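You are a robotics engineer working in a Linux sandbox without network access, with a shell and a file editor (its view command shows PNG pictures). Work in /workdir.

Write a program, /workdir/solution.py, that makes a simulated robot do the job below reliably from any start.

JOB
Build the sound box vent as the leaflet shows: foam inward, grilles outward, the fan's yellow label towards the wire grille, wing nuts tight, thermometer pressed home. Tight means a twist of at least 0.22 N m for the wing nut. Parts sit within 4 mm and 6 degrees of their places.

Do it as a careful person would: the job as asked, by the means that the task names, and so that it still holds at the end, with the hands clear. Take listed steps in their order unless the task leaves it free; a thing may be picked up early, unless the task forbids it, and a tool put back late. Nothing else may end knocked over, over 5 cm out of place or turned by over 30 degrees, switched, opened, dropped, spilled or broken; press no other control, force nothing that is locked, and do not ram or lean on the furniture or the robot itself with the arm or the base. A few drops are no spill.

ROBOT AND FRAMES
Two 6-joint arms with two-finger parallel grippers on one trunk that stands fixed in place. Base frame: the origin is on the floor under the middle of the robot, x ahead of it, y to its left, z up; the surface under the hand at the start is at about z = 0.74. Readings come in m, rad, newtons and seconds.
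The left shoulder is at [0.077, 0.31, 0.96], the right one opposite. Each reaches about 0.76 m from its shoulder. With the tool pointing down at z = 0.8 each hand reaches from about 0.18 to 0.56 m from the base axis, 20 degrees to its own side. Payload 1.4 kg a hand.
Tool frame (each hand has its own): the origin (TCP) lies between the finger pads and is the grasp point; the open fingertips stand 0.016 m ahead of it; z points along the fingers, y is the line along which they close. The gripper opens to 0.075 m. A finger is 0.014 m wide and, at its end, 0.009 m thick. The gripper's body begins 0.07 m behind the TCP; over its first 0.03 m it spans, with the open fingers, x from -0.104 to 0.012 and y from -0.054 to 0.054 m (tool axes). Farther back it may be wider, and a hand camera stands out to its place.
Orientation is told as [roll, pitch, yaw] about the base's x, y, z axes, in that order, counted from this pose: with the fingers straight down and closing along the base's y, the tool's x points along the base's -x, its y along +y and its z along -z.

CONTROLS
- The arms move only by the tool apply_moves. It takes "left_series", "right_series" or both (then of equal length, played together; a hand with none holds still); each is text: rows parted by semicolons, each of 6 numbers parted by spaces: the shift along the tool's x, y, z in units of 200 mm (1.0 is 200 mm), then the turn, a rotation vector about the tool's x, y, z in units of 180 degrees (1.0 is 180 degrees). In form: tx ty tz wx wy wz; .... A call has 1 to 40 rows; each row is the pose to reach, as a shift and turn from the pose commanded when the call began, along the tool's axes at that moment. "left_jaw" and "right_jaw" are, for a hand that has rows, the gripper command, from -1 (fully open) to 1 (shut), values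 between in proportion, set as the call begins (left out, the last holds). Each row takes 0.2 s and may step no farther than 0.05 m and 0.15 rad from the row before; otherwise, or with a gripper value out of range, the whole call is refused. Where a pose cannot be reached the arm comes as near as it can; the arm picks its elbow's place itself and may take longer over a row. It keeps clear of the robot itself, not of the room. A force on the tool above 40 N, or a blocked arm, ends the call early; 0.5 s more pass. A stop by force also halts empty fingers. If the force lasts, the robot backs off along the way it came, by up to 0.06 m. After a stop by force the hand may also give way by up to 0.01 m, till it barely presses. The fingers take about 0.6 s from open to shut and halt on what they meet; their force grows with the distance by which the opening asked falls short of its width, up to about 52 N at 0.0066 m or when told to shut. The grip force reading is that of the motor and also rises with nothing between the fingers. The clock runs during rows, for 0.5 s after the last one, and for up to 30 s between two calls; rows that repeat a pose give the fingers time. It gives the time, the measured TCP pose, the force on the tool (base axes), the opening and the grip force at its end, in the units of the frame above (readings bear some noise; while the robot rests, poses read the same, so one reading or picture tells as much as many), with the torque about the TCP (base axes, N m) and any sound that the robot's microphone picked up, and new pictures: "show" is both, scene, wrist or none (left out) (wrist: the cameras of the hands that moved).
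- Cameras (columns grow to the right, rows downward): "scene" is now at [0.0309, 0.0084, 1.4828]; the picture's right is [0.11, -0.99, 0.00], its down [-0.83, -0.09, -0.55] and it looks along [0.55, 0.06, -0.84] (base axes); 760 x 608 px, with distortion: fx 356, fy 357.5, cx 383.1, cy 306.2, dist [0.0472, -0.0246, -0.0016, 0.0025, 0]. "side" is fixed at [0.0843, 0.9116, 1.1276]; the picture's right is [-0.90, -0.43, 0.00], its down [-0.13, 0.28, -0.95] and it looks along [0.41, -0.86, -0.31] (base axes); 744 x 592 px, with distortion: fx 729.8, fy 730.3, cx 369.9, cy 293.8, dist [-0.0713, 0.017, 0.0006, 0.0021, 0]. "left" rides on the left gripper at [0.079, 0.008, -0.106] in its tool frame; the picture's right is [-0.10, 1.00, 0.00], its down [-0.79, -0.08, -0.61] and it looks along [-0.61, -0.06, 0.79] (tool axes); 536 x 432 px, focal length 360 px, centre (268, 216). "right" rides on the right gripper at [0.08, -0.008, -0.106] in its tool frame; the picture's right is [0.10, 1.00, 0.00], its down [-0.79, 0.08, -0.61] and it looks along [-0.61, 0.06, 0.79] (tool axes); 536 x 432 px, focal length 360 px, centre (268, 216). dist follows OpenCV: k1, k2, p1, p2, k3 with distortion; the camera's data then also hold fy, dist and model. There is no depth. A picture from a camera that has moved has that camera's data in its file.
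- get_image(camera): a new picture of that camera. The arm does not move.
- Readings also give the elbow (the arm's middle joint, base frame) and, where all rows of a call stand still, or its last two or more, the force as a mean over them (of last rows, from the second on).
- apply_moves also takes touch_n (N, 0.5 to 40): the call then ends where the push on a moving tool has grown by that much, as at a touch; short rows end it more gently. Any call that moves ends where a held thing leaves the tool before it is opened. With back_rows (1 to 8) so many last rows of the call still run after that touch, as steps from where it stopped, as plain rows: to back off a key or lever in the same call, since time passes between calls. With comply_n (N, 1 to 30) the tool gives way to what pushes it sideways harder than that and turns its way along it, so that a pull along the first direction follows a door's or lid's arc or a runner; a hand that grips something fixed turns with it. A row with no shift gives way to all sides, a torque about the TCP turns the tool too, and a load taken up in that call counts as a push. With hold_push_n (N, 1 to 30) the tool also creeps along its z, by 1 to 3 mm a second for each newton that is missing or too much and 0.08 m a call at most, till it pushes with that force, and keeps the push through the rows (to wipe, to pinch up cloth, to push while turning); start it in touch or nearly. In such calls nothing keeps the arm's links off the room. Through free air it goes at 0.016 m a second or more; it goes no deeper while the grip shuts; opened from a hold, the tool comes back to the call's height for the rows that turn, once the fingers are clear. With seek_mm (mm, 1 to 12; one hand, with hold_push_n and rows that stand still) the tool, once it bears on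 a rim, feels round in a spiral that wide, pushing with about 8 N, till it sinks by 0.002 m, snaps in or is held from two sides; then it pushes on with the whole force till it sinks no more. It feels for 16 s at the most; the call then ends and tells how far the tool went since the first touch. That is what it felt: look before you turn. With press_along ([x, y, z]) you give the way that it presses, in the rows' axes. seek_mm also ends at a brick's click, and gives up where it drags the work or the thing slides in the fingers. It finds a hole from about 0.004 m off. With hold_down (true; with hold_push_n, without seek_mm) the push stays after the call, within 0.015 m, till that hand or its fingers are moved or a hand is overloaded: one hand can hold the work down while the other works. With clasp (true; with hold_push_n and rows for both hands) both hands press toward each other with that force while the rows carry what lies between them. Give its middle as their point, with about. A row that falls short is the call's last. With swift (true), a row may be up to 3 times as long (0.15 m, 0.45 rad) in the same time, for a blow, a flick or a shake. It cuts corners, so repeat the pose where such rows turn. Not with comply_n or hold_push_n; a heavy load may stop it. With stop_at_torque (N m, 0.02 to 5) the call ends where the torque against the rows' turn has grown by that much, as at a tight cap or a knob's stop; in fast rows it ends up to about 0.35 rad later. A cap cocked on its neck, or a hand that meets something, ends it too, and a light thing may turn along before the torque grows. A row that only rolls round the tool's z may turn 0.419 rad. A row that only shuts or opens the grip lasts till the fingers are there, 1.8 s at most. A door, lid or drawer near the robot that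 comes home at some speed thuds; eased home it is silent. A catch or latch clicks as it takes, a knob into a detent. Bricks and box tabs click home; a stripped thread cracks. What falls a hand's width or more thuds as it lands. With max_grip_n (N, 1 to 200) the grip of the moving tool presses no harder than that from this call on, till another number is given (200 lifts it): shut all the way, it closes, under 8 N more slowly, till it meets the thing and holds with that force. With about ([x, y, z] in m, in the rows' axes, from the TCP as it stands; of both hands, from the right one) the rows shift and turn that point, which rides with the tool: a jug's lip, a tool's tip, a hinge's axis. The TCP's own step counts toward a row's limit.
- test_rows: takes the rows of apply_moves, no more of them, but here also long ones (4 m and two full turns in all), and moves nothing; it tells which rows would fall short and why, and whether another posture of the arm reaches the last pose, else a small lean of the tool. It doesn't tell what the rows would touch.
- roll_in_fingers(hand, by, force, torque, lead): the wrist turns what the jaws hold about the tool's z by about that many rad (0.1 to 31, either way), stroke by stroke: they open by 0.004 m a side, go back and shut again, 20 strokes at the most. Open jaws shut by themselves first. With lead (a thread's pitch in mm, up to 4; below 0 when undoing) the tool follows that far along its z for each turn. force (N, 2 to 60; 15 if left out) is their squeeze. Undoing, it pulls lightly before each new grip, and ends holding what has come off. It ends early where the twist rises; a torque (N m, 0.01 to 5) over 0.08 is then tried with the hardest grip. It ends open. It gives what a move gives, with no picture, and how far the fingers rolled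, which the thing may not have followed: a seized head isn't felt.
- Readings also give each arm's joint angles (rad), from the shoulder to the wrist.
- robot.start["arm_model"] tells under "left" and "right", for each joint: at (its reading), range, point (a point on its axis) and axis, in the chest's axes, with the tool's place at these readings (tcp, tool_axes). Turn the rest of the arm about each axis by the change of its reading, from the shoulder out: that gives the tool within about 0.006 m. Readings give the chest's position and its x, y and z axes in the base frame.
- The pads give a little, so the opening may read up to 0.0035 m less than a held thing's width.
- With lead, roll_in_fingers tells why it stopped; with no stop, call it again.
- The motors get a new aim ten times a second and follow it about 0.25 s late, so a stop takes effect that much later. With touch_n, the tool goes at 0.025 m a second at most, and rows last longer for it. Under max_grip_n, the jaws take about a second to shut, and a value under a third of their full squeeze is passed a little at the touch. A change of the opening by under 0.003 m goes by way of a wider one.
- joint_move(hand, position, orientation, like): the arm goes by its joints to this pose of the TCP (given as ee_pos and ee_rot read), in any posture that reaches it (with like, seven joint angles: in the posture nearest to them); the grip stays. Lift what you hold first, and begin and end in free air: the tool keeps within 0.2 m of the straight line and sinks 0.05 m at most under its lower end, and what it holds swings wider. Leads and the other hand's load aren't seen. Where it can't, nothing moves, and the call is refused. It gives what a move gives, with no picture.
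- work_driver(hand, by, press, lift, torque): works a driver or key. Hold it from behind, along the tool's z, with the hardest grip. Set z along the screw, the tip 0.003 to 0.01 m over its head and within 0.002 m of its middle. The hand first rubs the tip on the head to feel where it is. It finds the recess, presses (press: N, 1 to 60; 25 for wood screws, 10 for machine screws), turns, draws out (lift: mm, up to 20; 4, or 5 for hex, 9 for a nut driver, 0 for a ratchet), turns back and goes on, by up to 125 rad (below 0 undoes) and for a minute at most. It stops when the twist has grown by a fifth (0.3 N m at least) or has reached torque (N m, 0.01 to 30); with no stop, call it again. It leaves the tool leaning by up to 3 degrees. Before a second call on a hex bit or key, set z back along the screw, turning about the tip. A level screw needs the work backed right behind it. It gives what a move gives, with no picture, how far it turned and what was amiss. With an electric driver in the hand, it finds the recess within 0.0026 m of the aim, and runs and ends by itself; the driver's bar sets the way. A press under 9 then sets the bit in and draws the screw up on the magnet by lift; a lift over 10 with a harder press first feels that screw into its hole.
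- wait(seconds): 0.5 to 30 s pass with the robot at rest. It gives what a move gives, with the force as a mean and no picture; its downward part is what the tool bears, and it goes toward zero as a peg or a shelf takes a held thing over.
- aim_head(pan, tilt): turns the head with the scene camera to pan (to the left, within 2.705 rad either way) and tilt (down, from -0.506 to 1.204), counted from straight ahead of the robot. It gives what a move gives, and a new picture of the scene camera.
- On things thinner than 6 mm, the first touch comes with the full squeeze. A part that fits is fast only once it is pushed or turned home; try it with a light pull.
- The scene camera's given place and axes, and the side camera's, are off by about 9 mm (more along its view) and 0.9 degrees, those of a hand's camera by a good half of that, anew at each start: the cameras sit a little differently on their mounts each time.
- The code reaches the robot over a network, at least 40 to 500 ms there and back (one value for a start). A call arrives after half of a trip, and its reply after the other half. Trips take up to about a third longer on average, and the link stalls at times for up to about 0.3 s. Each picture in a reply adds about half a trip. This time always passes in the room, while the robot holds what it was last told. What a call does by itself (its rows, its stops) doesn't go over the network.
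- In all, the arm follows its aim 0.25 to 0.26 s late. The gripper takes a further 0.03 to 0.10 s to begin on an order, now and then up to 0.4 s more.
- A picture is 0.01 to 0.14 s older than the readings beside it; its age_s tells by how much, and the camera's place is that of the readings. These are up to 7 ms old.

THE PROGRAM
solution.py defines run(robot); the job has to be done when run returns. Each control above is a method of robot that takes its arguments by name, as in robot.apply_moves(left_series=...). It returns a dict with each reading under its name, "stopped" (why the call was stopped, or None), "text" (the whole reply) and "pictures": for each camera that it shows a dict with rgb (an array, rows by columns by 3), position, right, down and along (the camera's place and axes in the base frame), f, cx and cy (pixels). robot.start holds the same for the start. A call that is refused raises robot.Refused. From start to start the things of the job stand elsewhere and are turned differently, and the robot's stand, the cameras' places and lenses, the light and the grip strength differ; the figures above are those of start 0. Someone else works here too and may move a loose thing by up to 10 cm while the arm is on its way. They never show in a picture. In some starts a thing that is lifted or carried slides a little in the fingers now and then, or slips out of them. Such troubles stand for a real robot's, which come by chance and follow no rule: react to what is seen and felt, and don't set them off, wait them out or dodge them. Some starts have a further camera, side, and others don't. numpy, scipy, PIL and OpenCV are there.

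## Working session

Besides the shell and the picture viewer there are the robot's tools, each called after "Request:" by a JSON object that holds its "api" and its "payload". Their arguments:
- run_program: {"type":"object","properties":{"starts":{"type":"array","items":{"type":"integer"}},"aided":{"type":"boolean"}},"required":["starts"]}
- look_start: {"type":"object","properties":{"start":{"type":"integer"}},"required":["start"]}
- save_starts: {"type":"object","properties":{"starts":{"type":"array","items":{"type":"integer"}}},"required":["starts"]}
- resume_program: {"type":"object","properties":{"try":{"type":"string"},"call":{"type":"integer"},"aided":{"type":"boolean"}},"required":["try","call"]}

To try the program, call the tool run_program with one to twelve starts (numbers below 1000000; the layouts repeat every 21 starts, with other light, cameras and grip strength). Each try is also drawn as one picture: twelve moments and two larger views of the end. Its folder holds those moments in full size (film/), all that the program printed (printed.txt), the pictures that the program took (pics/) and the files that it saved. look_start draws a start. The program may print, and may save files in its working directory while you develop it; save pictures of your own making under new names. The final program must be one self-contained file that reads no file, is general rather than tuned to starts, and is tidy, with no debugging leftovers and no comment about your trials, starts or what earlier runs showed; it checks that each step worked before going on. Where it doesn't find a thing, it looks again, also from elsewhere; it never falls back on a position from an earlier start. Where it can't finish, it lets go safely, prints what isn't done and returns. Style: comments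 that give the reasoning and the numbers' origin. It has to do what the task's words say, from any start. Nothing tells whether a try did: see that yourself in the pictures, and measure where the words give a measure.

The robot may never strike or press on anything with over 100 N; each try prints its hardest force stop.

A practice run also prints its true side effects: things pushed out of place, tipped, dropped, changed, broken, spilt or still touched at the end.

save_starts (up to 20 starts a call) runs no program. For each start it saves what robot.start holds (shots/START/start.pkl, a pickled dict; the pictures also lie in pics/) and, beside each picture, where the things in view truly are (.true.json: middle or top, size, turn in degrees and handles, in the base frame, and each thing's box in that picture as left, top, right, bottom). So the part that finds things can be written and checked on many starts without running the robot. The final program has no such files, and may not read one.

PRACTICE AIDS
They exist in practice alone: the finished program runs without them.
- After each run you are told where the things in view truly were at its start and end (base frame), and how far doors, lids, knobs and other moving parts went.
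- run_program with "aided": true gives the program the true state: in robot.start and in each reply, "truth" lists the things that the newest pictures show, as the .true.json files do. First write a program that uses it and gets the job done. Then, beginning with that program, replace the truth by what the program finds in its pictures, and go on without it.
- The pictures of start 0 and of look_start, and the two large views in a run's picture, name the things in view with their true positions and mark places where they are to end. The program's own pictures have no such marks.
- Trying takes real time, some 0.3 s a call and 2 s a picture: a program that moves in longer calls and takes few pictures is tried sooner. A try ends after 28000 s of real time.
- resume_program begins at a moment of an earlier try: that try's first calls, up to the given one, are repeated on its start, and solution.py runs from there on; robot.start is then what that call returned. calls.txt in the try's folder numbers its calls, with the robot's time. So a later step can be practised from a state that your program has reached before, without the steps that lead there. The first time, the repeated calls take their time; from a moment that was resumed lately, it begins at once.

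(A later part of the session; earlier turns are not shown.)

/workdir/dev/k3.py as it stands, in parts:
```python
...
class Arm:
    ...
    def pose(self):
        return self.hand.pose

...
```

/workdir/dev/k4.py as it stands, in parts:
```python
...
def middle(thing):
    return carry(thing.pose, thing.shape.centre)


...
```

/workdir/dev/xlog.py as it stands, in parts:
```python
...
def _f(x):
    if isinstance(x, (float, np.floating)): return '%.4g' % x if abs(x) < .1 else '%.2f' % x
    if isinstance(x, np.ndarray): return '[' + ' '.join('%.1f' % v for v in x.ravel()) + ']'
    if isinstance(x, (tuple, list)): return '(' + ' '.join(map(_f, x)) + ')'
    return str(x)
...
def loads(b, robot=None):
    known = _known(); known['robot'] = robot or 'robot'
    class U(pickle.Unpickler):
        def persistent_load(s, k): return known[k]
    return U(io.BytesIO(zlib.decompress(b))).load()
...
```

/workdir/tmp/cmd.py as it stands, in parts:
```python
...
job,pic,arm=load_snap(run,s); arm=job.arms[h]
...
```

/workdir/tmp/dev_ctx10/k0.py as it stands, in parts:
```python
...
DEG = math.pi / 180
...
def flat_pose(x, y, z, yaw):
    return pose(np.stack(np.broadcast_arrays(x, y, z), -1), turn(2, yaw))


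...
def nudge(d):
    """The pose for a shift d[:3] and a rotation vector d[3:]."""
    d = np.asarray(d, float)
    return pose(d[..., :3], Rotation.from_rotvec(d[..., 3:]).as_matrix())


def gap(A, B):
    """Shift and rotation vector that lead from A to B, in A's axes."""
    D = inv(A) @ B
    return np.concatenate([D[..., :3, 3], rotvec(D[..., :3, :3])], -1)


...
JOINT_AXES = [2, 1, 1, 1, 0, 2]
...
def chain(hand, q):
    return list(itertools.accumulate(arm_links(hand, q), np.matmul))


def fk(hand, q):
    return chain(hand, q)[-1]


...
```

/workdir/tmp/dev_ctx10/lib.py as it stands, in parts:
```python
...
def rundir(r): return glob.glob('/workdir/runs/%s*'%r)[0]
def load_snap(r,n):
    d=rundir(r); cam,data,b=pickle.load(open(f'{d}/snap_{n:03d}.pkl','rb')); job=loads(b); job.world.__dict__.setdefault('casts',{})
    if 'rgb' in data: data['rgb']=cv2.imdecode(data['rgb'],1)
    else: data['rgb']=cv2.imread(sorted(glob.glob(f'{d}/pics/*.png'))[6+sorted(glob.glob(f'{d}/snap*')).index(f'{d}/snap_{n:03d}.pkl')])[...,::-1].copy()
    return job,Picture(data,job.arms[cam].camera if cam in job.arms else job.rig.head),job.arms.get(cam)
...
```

```bash
cd /workdir; sed -n 1,125p dev/k4.py
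```

```text
# ---------------------------------------------------------------------------------------------
# Finding the things.

def sweep(attitudes, spots, yaws):
    """Every attitude (a pose at the table's origin), at every spot (x, y), turned by every yaw."""
    turned = (pose(R=turn(2, np.asarray(yaws, float)))[:, None] @ np.array(attitudes)).reshape(-1, 4, 4)
    return (pose(np.insert(np.asarray(spots, float), 2, 0, axis=1))[:, None] @ turned).reshape(-1, 4, 4)


def patch(middle, radius, step):
    line = np.arange(-round(radius / step), round(radius / step) + 1) * step
    grid = np.stack(np.meshgrid(line, line), -1).reshape(-1, 2)
    return grid[np.linalg.norm(grid, axis=1) <= radius + 1e-6] + middle[:2]


def resting(shape, R, level):
    """The pose with attitude R at which a shape's lowest corner lies at the given level."""
    return pose([0, 0, level - (shape.corners @ R.T)[:, 2].min()], R)


# How things can come to lie, other than upright: turns about their x and y axes (degrees).
FACE_DOWN, FACE_UP, ON_END, ON_OTHER_END = (-90, 0), (90, 0), (0, 90), (0, -90)
LYING = dict(baffle=[FACE_UP, ON_END], filter=[FACE_UP, ON_END], louvre=[FACE_UP, FACE_DOWN, ON_END, ON_OTHER_END],
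             grille=[FACE_UP, FACE_DOWN, ON_END, ON_OTHER_END], wall=[FACE_UP, FACE_DOWN], fan=[FACE_UP, FACE_DOWN],
             buffer=[(90, 0)], nut=[(90, 0), (122, 0)], thermometer=[(a, 0) for a in (92, 60, 35, 10, 180)])


def attitudes(kind, level=TABLE_Z, leaning=False):
    """The ways in which a thing can rest on a flat surface, the usual one first; or a panel may also be leaning on something."""
    if kind == "leaflet":
        return [pose([0, 0, level], turn(1, LEAFLET_LEAN))]
    ways = [(0, 0)] * (kind != "thermometer") + LYING.get(kind, []) + [(a, 0) for a in (-56, -28, 28, 56) if leaning and kind in SEATS]
    return [resting(SHAPES[kind], turn(0, a * DEG) @ turn(1, b * DEG), level) for a, b in ways]


# The table as a half-space, and the plate that carries the arms (measured from the side camera's pictures).
GROUND = Shape(box(GREEN, 4000, 4000, (-200, 0)), box(OTHER, (-100, 158), 1040, (75, 153)))
SEATED = spread(0.4, 0.2, 0.7, 0.6)
NOWHERE = up(-5)
BOARDS = ("rack", "tray", "floor", "lid")
COMES_ON = dict(baffle="rack", fan="tray", thermometer="tray")
# What gives a thing away in a picture: a material, about how high that lies (mm), and how finely to search (mm).
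SIGNS = dict(rack=(BLUE, 60, 12), leaflet=(PAPER, 0, 25), tray=(WOOD, 38, 15), floor=(WOOD, 18, 15), lid=(WOOD, 9, 15),
             fan=(DARK, 35, 12), baffle=(DARK, 40, 8), filter=(BLUE, 30, 10), louvre=(WOOD, 20, 12), grille=(WOOD, 20, 12),
             wall=(WOOD, 20, 15), buffer=(DARK, 7, 4), nut=(CHROME, 8, 4), thermometer=(CHROME, 15, 6))


def about(point, axis, degrees):
    return pose(point) @ pose(R=turn(axis, np.array(degrees) * DEG)) @ pose(-point)


def twins(kind):
    """The turns that leave a thing looking nearly as it did: in a panel's plane, and end for end."""
    centre = SHAPES[kind].centre
    if kind == "leaflet":
        # Its printed lines also pass for its edges, so it is tried farther along them.
        return [flat_pose(0, step * np.array([-2, -1, 1, 2]), 0, 0) for step in (0.025, 0.008)]
    found = [about(centre, 2, (90, 180, 270) if kind == "tray" else (180,))] * (kind in ("tray", "floor", "lid", *SEATS))
    if kind in SEATS and kind != "fan":
        found.insert(0, about(np.array([0, 0, TALL * MM / 2]), 1, (180,) if kind in ("baffle", "wall") else (90, 180, 270)))
    return found


def middle(thing):
    return carry(thing.pose, thing.shape.centre)


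def sits(thing, T, within):
    """Whether a thing is that near the pose T; how a round one is turned, or a two-faced one, does not matter."""
    off = gap(T, thing.pose)
    if thing.name in ("baffle", "filter") and T[:3, 1] @ thing.pose[:3, 1] < 0:
        off = gap(T @ place(0, 0, 180), thing.pose)
    if thing.name in ("buffer", "nut", "thermometer"):
        off[3:] = np.linalg.norm(T[:3, 2] - thing.pose[:3, 2]), 0, 0
    return (np.abs(off) < within).all()


class Room:
    def __init__(self, rig):
        self.rig, self.world, self.things = rig, rig.world, {}
        self.table = Node(self.world, "table", None, up(TABLE_Z))

    def add(self, kind, parent=None, T=None, sigma=None):
        thing = Node(self.world, kind, parent, NOWHERE if T is None else T, sigma, SHAPES[kind])
        # What does not ride on a board has to be seen from close by before it is taken.
        thing.sure = parent is not None
        self.things.setdefault(kind, []).append(thing)
        return thing

    def at_rest(self, without=()):
        return [thing for things in self.things.values() for thing in things
                if thing.name != "leaflet" and not any(node in without for node in thing.line)]

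    def obstacles(self, without=(), arm=None):
        """The boxes of the table, of all things but these and what rides on them, and of an arm."""
        frames, half = boxes([(up(TABLE_Z), GROUND)] + [(thing.pose, thing.shape) for thing in self.at_rest(without) + self.things["leaflet"]])
        if arm:
            more = arm.boxes(arm.q)
            frames, half = np.vstack([frames, more[0]]), np.vstack([half, more[1] + 0.01])
        return frames, half

    def on_level(self, picture, pixels, z):
        origin, rays = picture.camera.pose[:3, 3], picture.rays(np.asarray(pixels, float))
        return (origin + rays * (z - origin[2]) / np.minimum(rays[:, 2:], -1e-3))[:, :2]

    def find_table(self, picture):
        green = cv2.morphologyEx((picture.suits[..., GREEN] > 0.6).astype(np.uint8), cv2.MORPH_OPEN, np.ones((3, 3)))
        _, labels, stats, _ = cv2.connectedComponentsWithStats(cv2.dilate(green, np.ones((25, 25))))
        # The rim is drawn in by 5 px (12 mm), about what the camera's own error may put it out by.
        green = cv2.erode(green, np.ones((11, 11))) * (labels == 1 + stats[1:, cv2.CC_STAT_AREA].argmax())
        pixels = np.argwhere(green)[::3, ::-1]
        rim = cv2.approxPolyDP(cv2.convexHull(pixels.astype(np.int32)), 2, True)[:, 0]
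        self.rim = picture.rays(rim.astype(float)) @ picture.camera.pose[:3, :3]
        self.place_table()

    def place_table(self):
        """Lay the rim on the table's plane, by what is now known of the head camera's pose."""
        eye, rays = self.rig.head.pose[:3, 3], self.rim @ self.rig.head.pose[:3, :3].T
        self.outline = (eye + rays * (TABLE_Z - eye[2]) / np.minimum(rays[:, 2:], -1e-3))[:, :2]
        corners = np.array([[x, y, z] for x, y in self.outline / MM for z in (-30, 0)], float)
        self.table.shape = Shape((GREEN, corners))

    def on_table(self, spots, margin):
```

View /workdir/tmp/a.png

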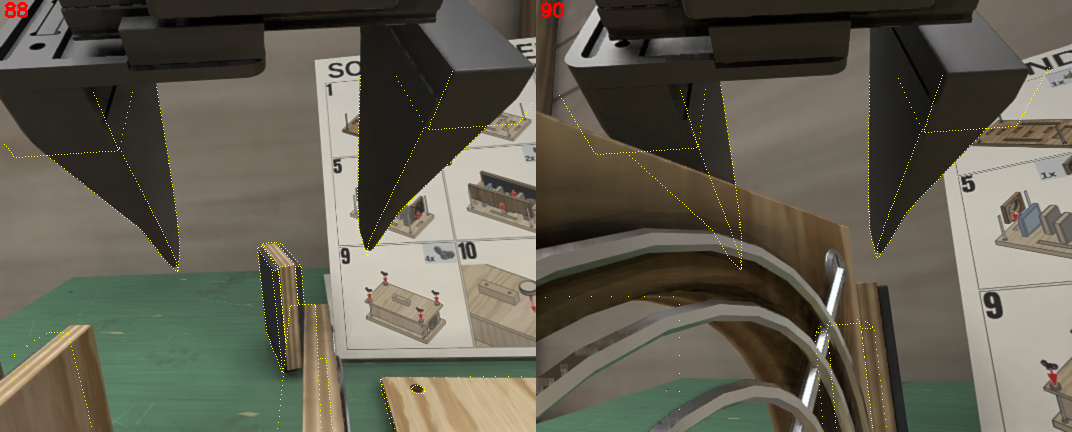

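```bash
cd /workdir; sed -n 125,280p dev/k4.py; cat dev/k2.py
```

```text
    def on_table(self, spots, margin):
        """Which of the spots lie that far within the table's rim."""
        sides = self.table.shape.planes[np.abs(self.table.shape.planes[:, 2]) < 0.5]
        return (spots[..., :2] @ sides[:, :2].T + sides[:, 3]).max(-1) < -margin

    def ground(self, spots, without=None):
        """The height of the table, or of the board that lies there, at each spot."""
        level = np.full(len(spots), TABLE_Z)
        for board in self.at_rest([without]):
            if board.name in BOARDS:
                corners = board.shape.corners[:8]
                local = carry(inv(board.pose), np.insert(spots, 2, board.pose[2, 3], axis=1))[:, :2]
                over = ((local > corners.min(0)[:2]) & (local < corners.max(0)[:2])).all(1)
                level = np.where(over, np.maximum(level, board.pose[2, 3] + corners[:, 2].max()), level)
        return level

    def slots(self, kind):
        """The slots, as (board, pose on it), in which a panel of this kind can stand."""
        rack, floor = self.things["rack"][0], self.things["floor"][0]
        if kind == "wall":
            found = [(rack, at) for at in RACKED[kind]] + [(floor, at) for at in SEATS[kind]]
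        elif kind == "fan":
            found = [(floor, at) for at in SEATS[kind]]
        else:
            found = [(rack, at) for at in RACK_BAFFLES + RACKED["filter"] + RACKED["louvre"] + RACKED["grille"]]
            found += [(floor, at) for at in SEATS[kind] + [(x, y, 0) for x in (-30, 0, 30) for _, y, _ in SEATS["wall"]]]
        return [(board, place(*at) @ place(0, 0, a)) for board, at in found for a in (0, 180)]

    def odd_spots(self, picture, thing):
        """Spots on the table under pixels that have the thing's colour and that nothing known accounts for."""
        material, height, step = SIGNS[thing.name]
        mask = cv2.morphologyEx((picture.suits[..., material] > 0.5).astype(np.uint8), cv2.MORPH_OPEN, np.ones((3, 3)))
        pixels, found = np.argwhere(mask)[:, ::-1], []
        hidden = [node for node in self.world.nodes if thing in node.line]
        levels = np.unique(self.ground(patch(self.outline.mean(0), 0.8, 0.08), thing).round(2))
        for level in [TABLE_Z] if thing.name in BOARDS + ("leaflet",) else levels:
            z = level + height * MM
            spots = np.unique(np.round(self.on_level(picture, pixels, z) / (step * MM)), axis=0) * step * MM
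            spots = spots[self.on_table(spots, -0.005)]
            if thing.name not in BOARDS + ("leaflet",):
                spots = spots[np.abs(self.ground(spots, thing) - level) < 0.007]
            if thing.name == "thermometer":
                # The leaflet is as white as the dial, and its outline is known only roughly.
                leaflet = self.things["leaflet"][0]
                spots = spots[(np.abs(carry(inv(leaflet.pose), np.insert(spots, 2, z, axis=1))[:, :2]) > [0.025, 0.26]).any(1)]
            seen = picture.project(np.insert(spots, 2, z, axis=1))
            known = self.world.cast(picture.camera.pose[:3, 3], picture.rays(seen), hidden)[2]
            found.append(spots[picture.suit(seen, known) < 0.5])
        return np.vstack(found)

    def find(self, picture, thing, near=None, seats=(), avoid=(), askew=False):
        """Find a thing, with what rides on it, anywhere or within 15 cm of a point, but not at the points to avoid.
        It may lie in one of the seats, or (askew) lean on something. Returns the match's merit."""
        kind, shape, spots = thing.name, thing.shape, self.odd_spots(picture, thing)
        board = kind in BOARDS + ("leaflet",)
        if near is not None:
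            spots = np.vstack([spots[np.linalg.norm(spots - near[:2], axis=1) < 0.15], patch(near, 0.01, 0.01)])
        poses = sweep(attitudes(kind, leaning=askew), spots, np.arange(0, 360, 360 if kind == "buffer" and not askew else 7.5 if board else 15) * DEG)
        if not board:
            poses[:, :2, 3] -= carry(poses, shape.centre)[:, :2] - poses[:, :2, 3]
            poses[:, 2, 3] += self.ground(carry(poses, shape.centre)[:, :2], thing) - TABLE_Z
        slots = (self.slots(kind) if kind in SEATS else []) + [(seat.parent, seat.T) for seat in seats]
        likely = np.array([holder.pose @ T for holder, T in slots] + [thing.pose])
        likely = likely[(likely[:, 2, 3] > 0) & (near is None or np.linalg.norm(likely[:, :2, 3] - near[:2], axis=1) < 0.15)]
        poses = np.vstack([poses, likely])
        centres = carry(poses, shape.centre)

        def prior(T):
            """A thing mostly rests in its usual way, best of all in a slot or where it was, and near the board that it comes on."""
            at, upright = carry(T, shape.centre), T[:, 2, 2]
            known = (np.linalg.norm(at[:, None] - carry(likely, shape.centre), axis=2) < 0.016) & (
                np.abs(np.abs(T[:, None, 2, :3]) - np.abs(likely[:, 2, :3])).max(2) < 0.3) & (upright[:, None] * likely[:, 2, 2] > -0.5)
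            sunk = carry(T, shape.corners)[..., 2].min(1) < self.ground(at[:, :2], thing) - 0.006
            bonus = np.where(known.any(1), 0.5, 0.3 * (upright > 0.9) * (kind != "thermometer") - 0.5 * (upright < -0.9) - 0.5 * sunk * (kind in SEATS))
            if kind in COMES_ON and near is None:
                bonus -= np.clip(8 * (np.linalg.norm(at - middle(self.things[COMES_ON[kind]][0]), axis=1) - 0.28), 0, 1)
            return bonus

        # No guess may lie within another thing, or a seated panel would be taken for its lost twin.
        free = np.all([node.shape.distance(carry(inv(node.pose), centres)) > 0.002 for node in self.at_rest([thing]) if not board]
                      + [np.linalg.norm(centres - point, axis=1) > 0.06 for point in avoid] + [centres[:, 2] > 0], 0)
        if not free.any():
            return 0
        riders = {node: node.shape for node in self.at_rest() if node.parent is thing}
        thing.shape = Shape(*shape.solids, *[solid for node in riders for solid in node.shape.moved(node.T)])
        for node in riders:
            node.shape = None
        sigma = spread(8, 0.3, 0.05, 2.5) if board else spread(0.6 * SIGNS[kind][2], 0.5, 0.3, 8)
        if kind == "thermometer" or askew and not board:
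            sigma = spread(0.6 * SIGNS[kind][2], 1 + 60 * shape.radius, 7, 8)
        merit = hunt(self.world, picture, thing, poses[free], sigma, 6 if near is None else 4, prior, twins(kind))
        for node, own in {**riders, thing: shape}.items():
            node.shape = own
        self.read_marks(picture, thing)
        if kind == "thermometer":
            # It is round, so its x axis may as well be level.
            thing.T = thing.T @ flat_pose(0, 0, 0, math.atan2(-thing.pose[2, 0], thing.pose[2, 1]))
        fitting = [(holder, T) for holder, T in slots if sits(thing, holder.pose @ T, spread(6, 3, 5, 8))]
        if fitting:
            thing.put(*fitting[-1], SEATED)
        elif not board:
            # What reaches into another part has most likely borrowed that part's edges.
            others = boxes([(node.pose, node.shape) for node in self.at_rest([thing]) if node.name not in BOARDS])
            merit -= 1.0 * (clearance(boxes([(thing.pose[None], shape)]), others)[0] < -0.005)
        say("   find", kind, bool(thing.parent), merit, *self.world.note, len(poses), middle(thing) * 1e3, thing.pose[:3, 2], yaw_of(thing.pose) / DEG)
        return merit

    def read_marks(self, picture, thing):
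        """Make sure which way round a thing lies whose outline hardly tells. False if the picture does not show it."""
        read = {"fan": self.read_label, "lid": self.read_hole}.get(thing.name)
        return not read or read(picture, thing)

    def read_label(self, picture, fan):
        """Turn the fan's pose round if the colour of its hub says so. False if the hub does not show well."""
        eye = picture.camera.pose[:3, 3]
        facing = unit(eye - middle(fan)) @ fan.pose[:3, 1]
        hub = fan.shape.centre + np.insert(patch(np.zeros(2), 0.009, 0.003), 1, math.copysign(0.0125, facing), axis=1)
        pixels = picture.project(carry(fan.pose, hub))
        shows = picture.inside(pixels) & (self.world.cast(eye, picture.rays(pixels))[1] == self.world.nodes.index(fan))
        if abs(facing) < 0.3 or shows.mean() < 0.7:
            return False
        if (picture.suit(pixels[shows], YELLOW).mean() > 0.3) != (facing > 0):
            fan.put(fan.parent, fan.T @ place(0, 0, 180), spread(2, 0.5, 0.5, 2), True)
        return True

    def read_hole(self, picture, lid):
        """Turn the lid's pose round if the thermometer's hole shows at its other end. False if that stays unclear."""
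        eye, dips = picture.camera.pose[:3, 3], []
        for end in (1, -1):
            spots = carry(lid.pose, np.insert(patch(end * MM * np.array(PROBE_HOLE), 0.008, 0.001), 2, LID * MM, axis=1))
            pixels = picture.project(spots)
            shows = picture.inside(pixels) & (self.world.cast(eye, spots - eye)[0] > 0.99)
            # The hole, an eighth of this patch, takes over 35 % of the wood's red away; grain and noise under 8 %.
            red = picture.rgb[(*np.rint(pixels[shows]).astype(int).T[::-1], 0)]
            dips.append(1 - np.percentile(red, 4) / np.median(red) if shows.mean() > 0.8 else 0.2)
        self.world.dips = dips  # DEV
        if dips[1] > dips[0] + 0.12:
            lid.put(lid.parent, lid.T @ place(0, 0, 180), spread(1.5, 0.3, 0.1, 0.5), True)
        return abs(dips[1] - dips[0]) > 0.12

    def survey(self, picture):
        """Find all things in the head's picture, the large ones first."""
        self.find_table(picture)
        for kind, contents in (("rack", RACKED), ("leaflet", {}), ("tray", ON_TRAY), ("floor", {}), ("lid", {})):
            board = self.add(kind)
            for name, places in contents.items():
                for at in places:
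                    self.add(name, board, place(*at), SEATED if kind == "rack" else spread(1.5, 0.1, 0.1, 2))
            self.find(picture, board)
        for kind in ("fan", "baffle", "baffle", "baffle", "thermometer"):
            merit = self.find(picture, thing := self.add(kind))
        # The thermometer is small and mirrors the table; a weak match would only stand in the way as a phantom.
        if merit < 1.8:
            thing.put(None, NOWHERE @ self.things["tray"][0].pose, np.zeros(6))


# ---------------------------------------------------------------------------------------------
# The kit, measured from pictures (mm). A panel's origin is the middle of its shoulder, with x along it,
# z up and its marked side (grille, foam or label) towards +y; so a seated panel's origin lies on its board.

TABLE_Z = 0.74
TALL, TAB, LID = 85, 11, 9
STUDS = [(x, y) for x in (-138, 138) for y in (-73, 73)]
STUD_TOP = 116


def slot(x, y, long, wide, across=False):
    a, b = (wide, long) if across else (long, wide)
    return box(SLOT, (x - a / 2, x + a / 2), (y - b / 2, y + b / 2), (-1, 0.02))


def panel(material, length, tab, *faces, tall=TALL):
    return Shape(box(material, length, 12, (0, tall)), box(material, tab, 12, (-TAB, 0)), *faces)


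def wing(side):
    outline = [(5, 3), (5, 8.6), (9.6, 17.2), (16.8, 17.2), (18.7, 12.2), (15.1, 5.3), (9, 3)]
    return CHROME, np.array([[side * x, y, z] for x, z in outline for y in (-1.8, 1.8)], float)


# Where the leaflet puts each panel on the floor: x, y (mm) and the way its marked side faces (degrees of yaw).
SEATS = {"baffle": [(-52, 14, 90), (-2, -14, 90), (48, 14, 90)], "fan": [(98, 0, -90)], "filter": [(-100, 0, 90)],
         "louvre": [(-140, 0, 90)], "grille": [(140, 0, -90)], "wall": [(0, 56, 180), (0, -56, 0)]}
# How the kit comes on its rack, whose shallow slots hold it 2 mm high, and on its tray.
RACKED = {"filter": [(0, 0, 0, 2)], "louvre": [(-118, 0, 180, 2)], "grille": [(118, 0, 180, 2)],
          "wall": [(0, 115, 0, 2), (0, 170, 0, 2)]}
RACK_BAFFLES = [(x, 57.3, 0, 2) for x in (-105.7, 0, 105.7)]
ON_TRAY = {kind: [(x, y, 0) for y in (82.5, 27.5, -27.5, -82.5)] for kind, x in (("buffer", -75), ("nut", -15))}
PROBE_HOLE = (72, 0)

SHAPES = {
    "floor": Shape(box(WOOD, 320, 170, (-18, 0)), slot(98, 0, 82, 27.3, True),
                   *[slot(x, y, 121.3, 13.8) for x, y, _ in SEATS["wall"]],
                   *[slot(x, y, 37.6, 13.6, True) for kind in ("baffle", "filter", "louvre", "grille") for x, y, _ in SEATS[kind]],
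                   *[rod(METAL, 5.7, (0, STUD_TOP - 0.5), at, sides=8) for at in STUDS]),
    "lid": Shape(box(WOOD, 320.5, 170.5, (0.5, LID)), box(WOOD, (-49.5, 34.5), 20.4, (LID, 29)),
                 *[rod(HOLE, 8.2, (8, LID + 0.02), at, sides=8) for at in STUDS], rod(HOLE, 5.6, (8, LID + 0.02), PROBE_HOLE, sides=8)),
    "rack": Shape(box(WOOD, 332.5, (-25, 197), (-18, 0)), *[slot(x, y, 37.6, 13.6) for x, y, *_ in RACK_BAFFLES]),
    "tray": Shape(box(WOOD, 241, 231, (-37, 0))),
    "baffle": panel(WOOD, 60, 36, *[box(DARK, 58, (6 * side, 10.5 * side), (1, 82.3)) for side in (1, -1)], tall=84.3),
    "filter": panel(BLUE, 88, 36),
    "louvre": panel(WOOD, 88, 36, rod(METAL, 74, (6, 9), (0, 42), 1), rod(OTHER, 63, (-6.02, -5), (0, 42), 1)),
    "grille": panel(WOOD, 88, 36, rod(OTHER, 72, (6, 9), (0, 42), 1), rod(OTHER, 63, (-6.02, -5), (0, 42), 1)),
    "wall": panel(WOOD, 292, 120, box(DARK, 286, (6, 10.4), (0.5, 83))),
    "fan": Shape(box(DARK, 79.8, 24.9, (-12, 67.8)), rod(YELLOW, 32, (11, 12.47), (0, 28), 1)),
    "buffer": Shape(rod(DARK, 22, (0, 8))),
    "nut": Shape(rod(CHROME, 14, (0, 9), sides=12), wing(1), wing(-1)),
    "thermometer": Shape(rod(CHROME, 39.5, (0, 11.3), sides=20), rod(DIAL, 37, (10.5, 11.32)), rod(CHROME, 4.9, (-30, 0), sides=8)),
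    "leaflet": Shape(box(PAPER, 4, 414, (0, 302))),
}
LEAFLET_LEAN = 26.6 * DEG


def place(x, y, yaw=0, z=0):
    return flat_pose(x * MM, y * MM, z * MM, yaw * DEG)
```

```bash
cd /workdir; export OMP_NUM_THREADS=1 OPENBLAS_NUM_THREADS=1; cat tmp/cmd.py; ls runs/030_start220/snap_1[0-2]*; cat dev/see.py | head -30; cat mockall.sh; ls dev tmp | head -120 | tr '\n' ' '
```

```text
exec(open('/workdir/dev/lib.py').read())
run,s,n2,h=sys.argv[1],int(sys.argv[2]),int(sys.argv[3]),sys.argv[4]
job,pic,arm=load_snap(run,s); arm=job.arms[h]
np.set_printoptions(precision=2)
print('lag',arm.lag/DEG,'\noffsets',arm.offsets/DEG, 'hand', gap(np.eye(4),arm.hand.T)[:3]*1e3)
L=pickle.load(open(glob.glob('/workdir/runs/%s*'%run)[0]+'/log.pkl','rb'))
C=fk(h,arm.command); q0=arm.q
print(s,'q',arm.q/DEG,'cmd-q',(arm.command-arm.q)/DEG)
for n,name,k,o in L:
    if s<n<=n2 and h+'_series' in k:
        r=np.array(k[h+'_series'].split(';')[-1].split(),float)*np.repeat([.2,np.pi],3)
        C=C@nudge(r); q=ik(h,read_pose(o,h))[0]; c=ik(h,C)[0]
        print(n,'dq',(q-q0)/DEG,'cmd-q',(c-q)/DEG,'cmd xyz',C[:3,3]*1e3,'read',np.array(o[h+'_ee_pos'])*1e3); q0=q
        if o['stopped']: C=fk(h,q)
runs/030_start220/snap_100.pkl
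runs/030_start220/snap_102.pkl
runs/030_start220/snap_111.pkl
runs/030_start220/snap_113.pkl
runs/030_start220/snap_120.pkl
runs/030_start220/snap_122.pkl
runs/030_start220/snap_124.pkl
# see.py run scale cols n[:x0,y0,x1,y1] ...  overlays of snapshots
exec(open('/workdir/dev/lib.py').read())
ims=[];sc=float(sys.argv[2])
for a in sys.argv[4:]:
    p=a.split(':'); r=sys.argv[1]
    if '/' in p[0]: r,p[0]=p[0].split('/')
    job,pic,arm=load_snap(r,int(p[0])); im=draw(job.world,pic,job.room.at_rest()+(arm.fingers if arm else []),sc)
    if arm: im=flip(im)
    if len(p)>1: x0,y0,x1,y1=[int(int(v)*sc) for v in p[1].split(',')]; im=im[y0:y1,x0:x1].copy()
    cv2.putText(im,p[0],(4,16),0,.6,(0,0,255),2); ims.append(im)
sheet(ims,int(sys.argv[3]),'/workdir/tmp/a.png')
#!/bin/bash
# mockall.sh verbose layouts...
cd /workdir; export OMP_NUM_THREADS=1 OPENBLAS_NUM_THREADS=1; V=$1; shift
printf '%s\n' "$@" | xargs -P2 -I{} sh -c "python dev/mock.py $V {} > tmp/mock_{}.txt 2>&1"
for l in "$@"; do tail -1 tmp/mock_$l.txt | cut -c1-330; done
dev: base.py brief.sh crop.py e1.py e10.py e11.py e2.py e3.py e4.py e5.py e6.py e7.py e8.py e9.py ed.py join.py k0.py k1.py k2.py k3.py k4.py k5.py k6.py k7.py lib.py mock.py mont.py see.py truth.py xbot.py xlog.py  tmp: a.png a1.png a2.png an1.py b.png b1.py b2.py b3.py c1.py c10.py c11.py c2.py c3.py c4.py c5.py c6.py c7.py c8.py c9.py cmd.py col.py d1.py d10.py d11.py d2.py d3.py d4.py d5.py d6.py d7.py d8.py d9.py dev_ctx10 dev_ctx3 dev_ctx4 dev_ctx5 dev_ctx6 dev_ctx7 dev_ctx8 dev_ctx9 e1.py e2.py e3.py e4.py e5.py e6.py exp1.py finger.pkl finger2.pkl fr.py hand.pkl ins.py ins2.py kp.pkl kp.py l1.py l2.py l3.py lg.py lifts.py m0.png m1.png m1.py m1.txt m2.png m2.py m3.py m4.py mock_0.txt mock_1.txt mock_10.txt mock_11.txt mock_12.txt mock_13.txt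 mock_14.txt mock_15.txt mock_16.txt mock_17.txt mock_18.txt mock_19.txt mock_2.txt mock_20.txt mock_3.txt mock_4.txt mock_5.txt mock_6.txt 
```

```bash
cd /workdir; export OMP_NUM_THREADS=1 OPENBLAS_NUM_THREADS=1; cat dev/lib.py | cut -c1-220; cat > tmp/f1.py <<'E'
exec(open('/workdir/dev/lib.py').read())
for n in (88,90,93,95,100,102,111,113,120,122,124):
    try: job,pic,arm=load_snap('030_start220',n)
    except Exception as e: continue
    if not arm: continue
    b=max(job.room.things['baffle'],key=lambda b:b.pose[0,3])
    print(n,'q',arm.q/DEG,'off',arm.offsets/DEG,'hand',gap(np.eye(4),arm.hand.T)[:3]*1e3,'tcp',arm.pose[:3,3]*1e3,'read',fk('left',arm.q)[:3,3]*1e3,'baffle',middle(b)*1e3, 'rel',(middle(b)-fk('left',arm.q)[:3,3])*1e3)
E
python tmp/f1.py; python tmp/cmd.py 030_start220 102 104 left;  python tmp/cmd.py 030_start220 113 115 left
```

```text
# loads the pieces into one namespace, plus drawing helpers
import os,pickle,json,glob,sys
for _k in sorted(glob.glob('/workdir/dev/k[0-9].py')): exec(compile(open(_k).read(),_k,'exec'))
np.set_printoptions(suppress=True,linewidth=170,precision=3)
def cam_pose(p): 
    R=np.stack([p['right'],p['down'],p['along']],1); u,_,v=np.linalg.svd(R); return pose(p['position'],u@v)
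def read_pose(o,h): return pose(o[h+'_ee_pos'],Rotation.from_euler('xyz',o[h+'_ee_rot']).as_matrix()@DOWN)
def draw(world,pic,things,sc=2,rot=None,col=(0,255,255),im=None):
    if im is None: im=cv2.resize(np.clip(pic.rgb,0,255).astype(np.uint8)[...,::-1],None,fx=sc,fy=sc,interpolation=cv2.INTER_CUBIC)
    s=world.outline(pic,things,3)
    for p in s['pixel']:
        x,y=((p+.5)*sc-.5).round().astype(int); im[y,x]=col
        if sc>=2: im[y,min(x+1,im.shape[1]-1)]=col
    return im
def sheet(ims,cols,out):
    H=max(i.shape[0] for i in ims);W=max(i.shape[1] for i in ims); rows=(len(ims)+cols-1)//cols
    o=np.zeros((rows*H,min(cols,len(ims))*W,3),np.uint8)
    for k,i in enumerate(ims): o[k//cols*H:k//cols*H+i.shape[0],k%cols*W:k%cols*W+i.shape[1]]=i
    cv2.imwrite(out,o)
def flip(im): return im[::-1,::-1].copy()
def bundle(views,builders,par,free,rounds=3,prior=3.,first_tries=100,verbose=True):
    """views: list of (world,pic,things); builders: {node name: f(par)->list of solids}"""
    free=list(free); par=dict(par); p0=np.array([par[k] for k in free],float)
    covs=[v[0].cov.copy() for v in views]; T0=[[n.T.copy() for n in v[0].nodes] for v in views]
    for it in range(rounds):
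        shapes={k:Shape(*f(par)) for k,f in builders.items()}
        dC={}
        for k,f in builders.items():
            base=np.vstack([c for _,c in f(par)]); dC[k]=np.stack([(np.vstack([c for _,c in f({**par,p:par[p]+.01})])-base)*100*MM for p in free],-1)
        H=np.eye(len(free))/prior**2; g=-(np.array([par[k] for k in free])-p0)/prior**2; qs=[];rs=[]
        for (w,pic,things),cov,Ts in zip(views,covs,T0):
            for n in w.nodes:
                if n.name in shapes: n.shape=shapes[n.name]
            w.cov=cov.copy() if it==0 else cov*1.0
            q=fit(w,pic,things,tries=first_tries if it==0 else 1,spacing=5); qs.append(q)
            if q<=0: continue
            s=dict(w.last); s['pixel']=pic.project(s['X'])
            push=np.stack([((pic.project(s["X"]+1e-5*e)-s["pixel"])*s["across"]).sum(1) for e in np.eye(3)],1)*1e5
            Jp=np.zeros((len(push),len(free)))
            for num in np.unique(s['owner']):
                n=w.nodes[num]
                if n.name not in shapes: continue
                m=s['owner']==num; X=carry(inv(n.pose),s['X'][m]); e=n.shape.edges; d=e[:,1]-e[:,0]
                t=np.clip(((X[:,None]-e[:,0])*d).sum(2)/(d*d).sum(1),0,1); k=np.linalg.norm(X[:,None]-e[:,0]-t[...,None]*d,axis=2).argmin(1); t=t[np.arange(len(X)),k]
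                i=[np.linalg.norm(e[k,j][:,None]-n.shape.corners,axis=2).argmin(1) for j in(0,1)]
                dX=(1-t)[:,None,None]*dC[n.name][i[0]]+t[:,None,None]*dC[n.name][i[1]]
                Jp[m]=np.einsum('ij,ijk->ik',push[m]@n.pose[:3,:3],dX)
            val,vec=np.linalg.eigh(cov); Lc=vec[:,val>1e-14]*np.sqrt(val[val>1e-14])
            A=w.slopes(pic,s)@Lc; wt=np.exp(-.5*(s['off']/1.5)**2)*(s['found']>.05)*s['length']/20/.25
            r=s['off']; Haa=(A.T*wt)@A+np.eye(A.shape[1]); Hap=(A.T*wt)@Jp; K=np.linalg.solve(Haa,Hap)
            H+=(Jp.T*wt)@Jp-Hap.T@K; g+=(Jp.T*wt)@r-K.T@((A.T*wt)@r); rs.append(np.sqrt(wt@r**2/wt.sum()))
        d=np.linalg.solve(H,g)
        for k,v in zip(free,d): par[k]+=v
        if verbose: print('round',it,'q %.3f'%np.mean(qs),'rms %.3f'%np.mean(rs),'step %.2f'%np.abs(d).max())
    sd=np.sqrt(np.diag(np.linalg.inv(H)))
    if verbose: print(', '.join('%s %.2f(%.2f)'%(k,par[k],e) for k,e in zip(free,sd)))
    return par
class Fake:
    def __init__(s,log): s.start=log[0][2]
def say(*a): print(*[round(float(x),2) if isinstance(x,(float,np.floating)) else np.round(x,2) if isinstance(x,tuple) else x for x in a])
_say=say
exec(open('/workdir/dev/xlog.py').read()); 
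def say(*a): print(*map(_f,a))
def snap(*a): pass
def rundir(r): return glob.glob('/workdir/runs/%s*'%r)[0]
def load_snap(r,n):
    d=rundir(r); cam,data,b=pickle.load(open(f'{d}/snap_{n:03d}.pkl','rb')); job=loads(b); job.world.__dict__.setdefault('casts',{})
    if 'rgb' in data: data['rgb']=cv2.imdecode(data['rgb'],1)
    else: data['rgb']=cv2.imread(sorted(glob.glob(f'{d}/pics/*.png'))[6+sorted(glob.glob(f'{d}/snap*')).index(f'{d}/snap_{n:03d}.pkl')])[...,::-1].copy()
    return job,Picture(data,job.arms[cam].camera if cam in job.arms else job.rig.head),job.arms.get(cam)
def load_state(r,n):
    job=loads(pickle.load(open(f'{rundir(r)}/state_{n:03d}.pkl','rb'))[1]); job.world.__dict__.setdefault('casts',{}); return job
def refresh(job):
    for n in job.world.nodes:
        if n.shape is not None and n.name not in SHAPES and n.shape.material.max()>=10 and not hasattr(n.shape,'ok'):
            n.shape.ok=1
            if n.name in('link','hand','camera','finger') and n.shape.material.max()==10: n.shape.material=np.where(n.shape.material==10,OTHER,n.shape.material)
    return job
88 q [ 2.77 55.08 49.7  41.6   4.98  3.85] off [-0.55 -2.85  3.57 -5.61  0.61  1.98] hand [11.81  4.   -0.83] tcp [644.73 337.12 892.25] read [643.7 339.7 882.5] baffle [778.5  352.74 786.93] rel [134.8   13.04 -95.57]
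90 q [-1.4  71.73 38.9  11.8  27.11 12.83] off [-0.54 -2.82  3.56 -5.61  0.61  1.97] hand [ 7.55  2.68 -0.52] tcp [754.91 344.24 872.35] read [750.7 350.2 854.9] baffle [788.23 347.69 787.11] rel [ 37.53  -2.51 -67.79]
93 q [ 15.02  51.15  40.95  67.61 -17.4  -30.66] off [-0.29 -2.9   3.57 -5.51  0.56  1.68] hand [20.04  0.76 -6.05] tcp [561.84 415.21 946.08] read [569.7 407.4 938.9] baffle [779.84 357.69 787.53] rel [ 210.14  -49.71 -151.37]
95 q [-1.36 72.1  43.39  3.56 28.7   9.37] off [-0.26 -2.88  3.55 -5.5   0.54  1.64] hand [ 6.01  0.82 -0.95] tcp [757.75 353.38 863.32] read [753.9 357.1 843.5] baffle [775.87 345.47 787.63] rel [ 21.97 -11.63 -55.87]
100 q [ 12.    56.9   42.98  49.88 -17.09 -25.16] off [-0.21 -2.93  3.6  -5.5   0.54  1.62] hand [19.34  2.71 -9.96] tcp [623.48 399.36 906.96] read [632.3 390.  895.2] baffle [779.65 358.64 788.03] rel [ 147.35  -31.36 -107.17]
102 q [  6.52  72.66  42.06   4.32 -12.6   -5.89] off [-0.21 -2.84  3.56 -5.49  0.54  1.61] hand [11.67  1.39 -4.57] tcp [763.58 349.27 853.65] read [764.9 348.5 837.3] baffle [808.   351.33 788.52] rel [ 43.1    2.83 -48.78]
111 q [ 15.91  37.94  68.97  46.79 -20.64 -31.61] off [ 0.01 -2.92  3.63 -5.53  0.49  1.34] hand [10.15  5.07 -7.7 ] tcp [553.58 414.96 936.23] read [556.7 403.1 924.6] baffle [786.36 355.98 784.22] rel [ 229.66  -47.12 -140.38]
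113 q [  5.42  73.36  38.59   7.33 -11.06  -6.2 ] off [ 0.01 -2.8   3.58 -5.51  0.47  1.33] hand [11.51  1.08 -9.66] tcp [762.49 343.65 863.13] read [768.3 339.9 845. ] baffle [798.75 355.22 782.86] rel [ 30.45  15.32 -62.14]
120 q [ 13.12  59.56  40.92  48.42 -20.43 -27.81] off [ 0.12 -2.81  3.6  -5.47  0.42  1.13] hand [ 8.78  2.15 -3.83] tcp [644.42 405.18 897.73] read [642.  395.8 885.2] baffle [789.31 355.36 787.22] rel [147.31 -40.44 -97.98]
122 q [-2.03 75.42 39.74 -0.25 29.23  9.35] off [ 0.14 -2.81  3.6  -5.47  0.42  1.12] hand [ 3.28  1.43 -1.15] tcp [771.86 351.97 865.31] read [768.6 349.9 843.5] baffle [788.64 345.59 787.28] rel [ 20.04  -4.31 -56.22]
124 q [-4.52 78.41 33.4   3.12 36.   11.83] off [ 0.14 -2.81  3.6  -5.47  0.42  1.12] hand [ 2.85  1.47 -1.18] tcp [773.05 336.38 870.32] read [769.1 334.7 848.6] baffle [803.4  353.56 787.24] rel [ 34.3   18.86 -61.36]
lag [[-0.34 -1.4  -0.98 -0.98 -0.46 -0.49]
 [ 0.19  0.98  0.61  1.05  0.43  0.74]] 
offsets [-0.21 -2.84  3.56 -5.49  0.54  1.61] hand [11.67  1.39 -4.57]
102 q [  6.52  72.66  42.06   4.32 -12.6   -5.89] cmd-q [-0.27  0.52 -0.4  -2.32  0.49  0.68]
103 dq [ -1.12  13.69 -22.83  10.15   3.11   0.99] cmd-q [-0.35 -0.6  -2.49  0.35  0.44  0.84] cmd xyz [786.64 341.03 836.66] read [779.2 344.2 811.3]
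lag [[-0.2  -1.16 -0.97 -1.03 -0.6  -0.53]
 [ 0.19  1.04  0.64  0.94  0.4   0.69]] 
offsets [ 0.01 -2.8   3.58 -5.51  0.47  1.33] hand [11.51  1.08 -9.66]
113 q [  5.42  73.36  38.59   7.33 -11.06  -6.2 ] cmd-q [-0.1   1.36  0.63 -1.73  0.4   0.48]
114 dq [  0.02  14.77 -22.52  11.96   1.14   0.4 ] cmd-q [-0.26 -3.83  2.5  -2.81  0.4   0.33] cmd xyz [780.66 341.93 834.98] read [770.  343.3 798.5]
```

```bash
cd /workdir; export OMP_NUM_THREADS=1 OPENBLAS_NUM_THREADS=1; cat > tmp/f2.py <<'E'
exec(open('/workdir/dev/lib.py').read())
import re
out={}
for r in sys.argv[1:]:
    d=rundir(r); txt=open(d+'/out.txt').read()
    good=[(int(m.group(3)),m.group(1),float(m.group(2))) for m in re.finditer(r'glance (\w+) \S+ (\S+) .*\n\s+@(\d+)',txt)]
    rows=[]
    for n,h,sh in good:
        if sh<0.6: continue
        cam,data,b=pickle.load(open(f'{d}/snap_{n:03d}.pkl','rb')); job=loads(b); arm=job.arms[h]
        rows.append(dict(n=n,h=h,q=arm.q,cmd=arm.command,T=arm.pose,off=arm.offsets,held=arm.held and arm.held.name,boards={k:job.room.things[k][0].pose for k in ('rack','tray','floor')},head=job.rig.head.T))
    out[r]=rows; print(r,len(rows),rows[-1]['off']/DEG)
pickle.dump(out,open('/workdir/tmp/f2.pkl','wb'))
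E
time python tmp/f2.py 030_start220 030_start216 029_start199 029_start201 028_start174 028_start180 027_start159
```

```text
030_start220 18 [ 0.21 -2.9   3.69 -5.49  0.42  1.06]
030_start216 32 [ 0.31  1.65 -1.83  1.11 -2.13  4.07]
029_start199 95 [-0.83 -1.62  1.94 -6.19  0.43  1.24]
029_start201 87 [-0.54 -1.36  2.11 -3.29 -1.45  1.41]
028_start174 17 [ 0.17 -0.41  0.83 -0.99 -0.22 -1.27]
028_start180 13 [ 2.29 -2.44  3.35 -3.7  -1.29  0.77]
027_start159 16 [ 0.83 -1.99  2.61 -2.98  2.32  2.13]
real	0m5.455s
user	0m3.859s
sys	0m0.370s
```

```bash
cd /workdir; export OMP_NUM_THREADS=1 OPENBLAS_NUM_THREADS=1; cat > tmp/f3.py <<'E'
exec(open('/workdir/dev/lib.py').read())
from scipy.optimize import least_squares
D=pickle.load(open('/workdir/tmp/f2.pkl','rb'))
def torques(h,q):
    L=chain(h,q); # masses at link points
    pts=[(2,L[2][...,:3,3],1.0),(3,L[3][...,:3,3],0.6),(5,(L[5]@pose([0,0,-0.07]))[...,:3,3],0.7)]
    t=np.zeros(q.shape)
    for j in range(6):
        ax=L[j][...,:3,JOINT_AXES[j]]
        for k,p,m in pts:
            if k>j or (k==5): t[:,j]+=m*(ax*np.cross(p-L[j][...,:3,3],[0,0,-9.8])).sum(-1)
    return t
def model(h,q,way,p,terms):
    i=0
    def nxt(n):
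        nonlocal i; i+=n; return p[i-n:i]
    W=nxt(3); W=flat_pose(W[0]*1e-3,W[1]*1e-3,0,W[2]*DEG)
    dq=nxt(6)*DEG+0*q
    if 'g' in terms: t=torques(h,q); dq[:,1:5]+=nxt(4)*DEG*t[:,1:5]/[3,1.5,.5,.5]
    if 'b' in terms: dq=dq+nxt(6)*DEG*way*.3
    if 's' in terms: dq=dq+nxt(6)*DEG*(q-q.mean(0))
    T=fk(h,q+dq)
    if 't' in terms: T=T@pose(nxt(3)*3e-3)
    if 'r' in terms: T=T@nudge(np.r_[0,0,0,nxt(3)*DEG])
    if 'z' in terms: T=pose(nxt(3)*3e-3)@T
    return W@T
N=dict(g=4,b=6,s=6,t=3,r=3,z=3)
for r,rows in D.items():
  for h in ('left','right'):
    R=[x for x in rows if x['h']==h and x['held']!='lid']
    if len(R)<14: continue
    q=np.array([x['q'] for x in R]); T=np.array([x['T'] for x in R]); way=np.sign(np.array([x['cmd'] for x in R])-q)
    print(r,h,len(R))
    for terms in ('','t','z','g','b','s','tg','ts','tgs','tgsb'):
        n=9+sum(N[c] for c in terms)
        def res(p):
            d=gap(model(h,q,way,p,terms),T); return np.r_[(d[:,:3]*1e3/2).ravel(),(d[:,3:]/DEG/.4).ravel(),p/4]
        s=least_squares(res,np.zeros(n)); d=gap(model(h,q,way,s.x,terms),T)
        print('  %-5s'%terms,_f(d[:,:3].std(0)*1e3),np.round(d[:,3:].std(0)/DEG,2),_f(s.x) if terms in('','t','tg') else '')
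E
time python tmp/f3.py
```

```text
030_start220 left 16
        [3.4 5.9 2.6] [0.36 0.56 0.28] [-1.7 1.0 4.6 -5.0 -0.4 -0.1 -5.5 0.6 2.0]
  t     [3.3 5.9 2.6] [0.36 0.56 0.28] [-1.6 1.2 4.6 -4.9 -0.4 -0.4 -5.1 0.6 2.0 0.4 -0.2 0.5]
  z     [3.4 5.9 2.5] [0.37 0.56 0.28] 
  g     [3.4 5.5 2.2] [0.39 0.56 0.26] 
  b     [2.8 5.6 2.5] [0.3  0.46 0.26] 
  s     [3.3 5.3 2.1] [0.41 0.54 0.25] 
  tg    [3.4 5.5 2.2] [0.39 0.56 0.26] [-1.6 2.3 4.7 -5.2 0.9 0.2 -4.8 0.6 2.2 -0.4 -0.7 -0.1 1.4 0.7 -0.0 0.3]
  ts    [3.3 5.1 2.2] [0.42 0.54 0.25] 
  tgs   [3.3 4.9 2.0] [0.4  0.53 0.27] 
  tgsb  [2.5 4.6 1.7] [0.36 0.39 0.23] 
030_start216 left 21
        [3.9 3.5 2.0] [0.48 0.48 0.27] [1.6 6.0 -0.8 0.7 -0.0 0.3 -1.2 -0.2 -1.1]
  t     [3.9 3.5 1.9] [0.46 0.48 0.28] [1.6 5.7 -0.8 0.9 -0.1 0.9 -1.7 -0.2 -1.2 -0.5 -0.5 -0.7]
  z     [3.9 3.4 2.0] [0.49 0.48 0.27] 
  g     [3.8 3.3 2.1] [0.45 0.49 0.25] 
  b     [3.7 3.1 2.0] [0.34 0.43 0.22] 
  s     [3.8 3.5 2.1] [0.44 0.5  0.25] 
  tg    [3.8 3.3 2.0] [0.42 0.49 0.25] [1.6 6.1 -0.7 0.8 1.5 -2.4 -1.4 -0.2 -1.2 -0.5 1.3 -0.3 0.2 -0.5 -0.5 -0.6]
  ts    [3.7 3.4 2.0] [0.4  0.51 0.25] 
  tgs   [3.8 3.2 1.8] [0.37 0.49 0.24] 
  tgsb  [3.5 3.0 1.8] [0.28 0.4  0.22] 
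029_start199 left 71
        [2.0 2.1 2.1] [0.33 0.32 0.35] [-1.1 -0.8 2.1 -2.8 0.2 -0.9 -5.3 0.5 1.4]
  t     [1.9 1.9 2.0] [0.33 0.32 0.35] [-1.0 -0.7 1.9 -2.7 0.2 -0.3 -5.9 0.5 1.4 -0.1 0.1 -1.0]
  z     [2.0 2.0 2.1] [0.33 0.32 0.35] 
  g     [1.8 2.0 2.1] [0.29 0.3  0.34] 
  b     [1.9 2.1 2.0] [0.33 0.31 0.32] 
  s     [1.8 1.9 2.0] [0.28 0.3  0.34] 
  tg    [1.8 1.9 2.1] [0.29 0.29 0.34] [-1.0 -0.7 1.8 -2.6 -0.3 -0.7 -5.8 0.5 1.4 0.1 0.2 0.3 0.6 -0.1 0.1 -0.5]
  ts    [1.8 1.8 1.9] [0.28 0.29 0.34] 
  tgs   [1.8 1.8 1.9] [0.29 0.28 0.34] 
  tgsb  [1.7 1.8 1.9] [0.29 0.28 0.32] 
029_start199 right 22
        [1.6 1.5 1.5] [0.38 0.18 0.33] [1.1 -1.4 1.7 -2.6 0.5 -0.4 1.4 0.7 4.1]
  t     [1.5 1.5 1.5] [0.39 0.18 0.32] [1.1 -0.9 1.8 -2.8 0.4 0.1 1.0 0.7 4.1 -0.2 -0.0 -0.7]
  z     [1.6 1.4 1.5] [0.38 0.18 0.33] 
  g     [1.5 1.4 1.6] [0.33 0.2  0.33] 
  b     [1.5 1.3 1.4] [0.38 0.16 0.3 ] 
  s     [1.6 1.5 1.5] [0.34 0.18 0.3 ] 
  tg    [1.5 1.5 1.6] [0.33 0.19 0.33] [1.1 -1.1 1.7 -2.7 0.7 0.6 1.0 0.7 4.1 -0.1 -0.3 0.5 0.1 -0.2 -0.0 -0.4]
  ts    [1.5 1.5 1.5] [0.34 0.17 0.3 ] 
  tgs   [1.5 1.4 1.4] [0.33 0.17 0.3 ] 
  tgsb  [1.5 1.4 1.4] [0.32 0.17 0.29] 
029_start201 left 41
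        [1.3 1.4 1.2] [0.34 0.28 0.24] [-0.6 -1.3 0.1 -1.9 0.2 -0.7 -2.6 2.0 1.5]
  t     [1.3 1.3 1.2] [0.34 0.28 0.24] [-0.6 -1.4 0.0 -1.8 0.2 -0.5 -2.9 2.0 1.5 -0.1 -0.0 -0.6]
  z     [1.4 1.3 1.2] [0.34 0.28 0.24] 
  g     [1.4 1.3 1.1] [0.29 0.33 0.2 ] 
  b     [1.3 1.3 1.1] [0.33 0.3  0.22] 
  s     [1.3 1.3 1.1] [0.29 0.32 0.21] 
  tg    [1.3 1.3 1.1] [0.28 0.34 0.2 ] [-0.6 -1.5 -0.0 -1.8 -1.0 0.5 -2.8 2.1 1.5 0.4 -0.4 0.6 0.7 -0.1 0.0 0.2]
  ts    [1.3 1.3 1.1] [0.28 0.34 0.21] 
  tgs   [1.3 1.3 1.1] [0.28 0.34 0.2 ] 
  tgsb  [1.2 1.2 0.9] [0.29 0.33 0.18] 
029_start201 right 46
        [1.3 1.1 1.2] [0.27 0.37 0.23] [-0.4 -0.5 -1.8 1.0 -0.0 -0.2 -2.5 -1.4 1.5]
  t     [1.2 1.2 1.2] [0.27 0.37 0.23] [-0.4 -0.4 -1.7 0.9 -0.0 -0.0 -2.7 -1.4 1.4 0.0 -0.0 -0.3]
  z     [1.2 1.2 1.1] [0.27 0.37 0.23] 
  g     [1.4 1.1 1.0] [0.23 0.33 0.23] 
  b     [1.4 1.0 1.0] [0.25 0.34 0.19] 
  s     [1.3 1.1 1.1] [0.25 0.34 0.19] 
  tg    [1.3 1.2 1.0] [0.23 0.33 0.23] [-0.3 -1.0 -1.6 0.9 -0.9 0.5 -2.9 -1.5 1.4 0.2 -0.1 0.1 -0.3 -0.0 -0.0 -0.2]
  ts    [1.2 1.2 1.0] [0.25 0.34 0.19] 
  tgs   [1.2 1.2 0.8] [0.23 0.31 0.2 ] 
  tgsb  [1.3 1.0 0.8] [0.2  0.3  0.17] 
028_start174 left 15
        [1.4 1.3 1.3] [0.3  0.24 0.22] [0.1 1.0 0.2 -0.1 -0.7 1.4 -1.4 -0.2 -1.3]
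  t     [1.2 1.3 1.3] [0.3  0.24 0.22] [0.1 0.5 0.0 0.1 -0.7 1.9 -1.8 -0.2 -1.3 0.1 -0.1 -0.7]
  z     [1.4 1.3 1.3] [0.3  0.24 0.22] 
  g     [1.2 1.3 1.3] [0.29 0.24 0.22] 
  b     [0.9 0.9 1.1] [0.27 0.19 0.15] 
  s     [1.1 1.3 1.2] [0.29 0.21 0.18] 
  tg    [1.1 1.3 1.3] [0.29 0.23 0.22] [0.2 1.0 0.1 -0.0 -0.6 2.4 -1.8 -0.2 -1.3 -0.0 -0.3 0.3 0.7 0.1 -0.1 -0.4]
  ts    [1.0 1.3 1.2] [0.3  0.21 0.18] 
  tgs   [1.0 1.3 1.2] [0.29 0.22 0.18] 
  tgsb  [0.7 0.9 0.9] [0.23 0.2  0.14] 
real	0m15.450s
user	0m15.115s
sys	0m0.142s
```

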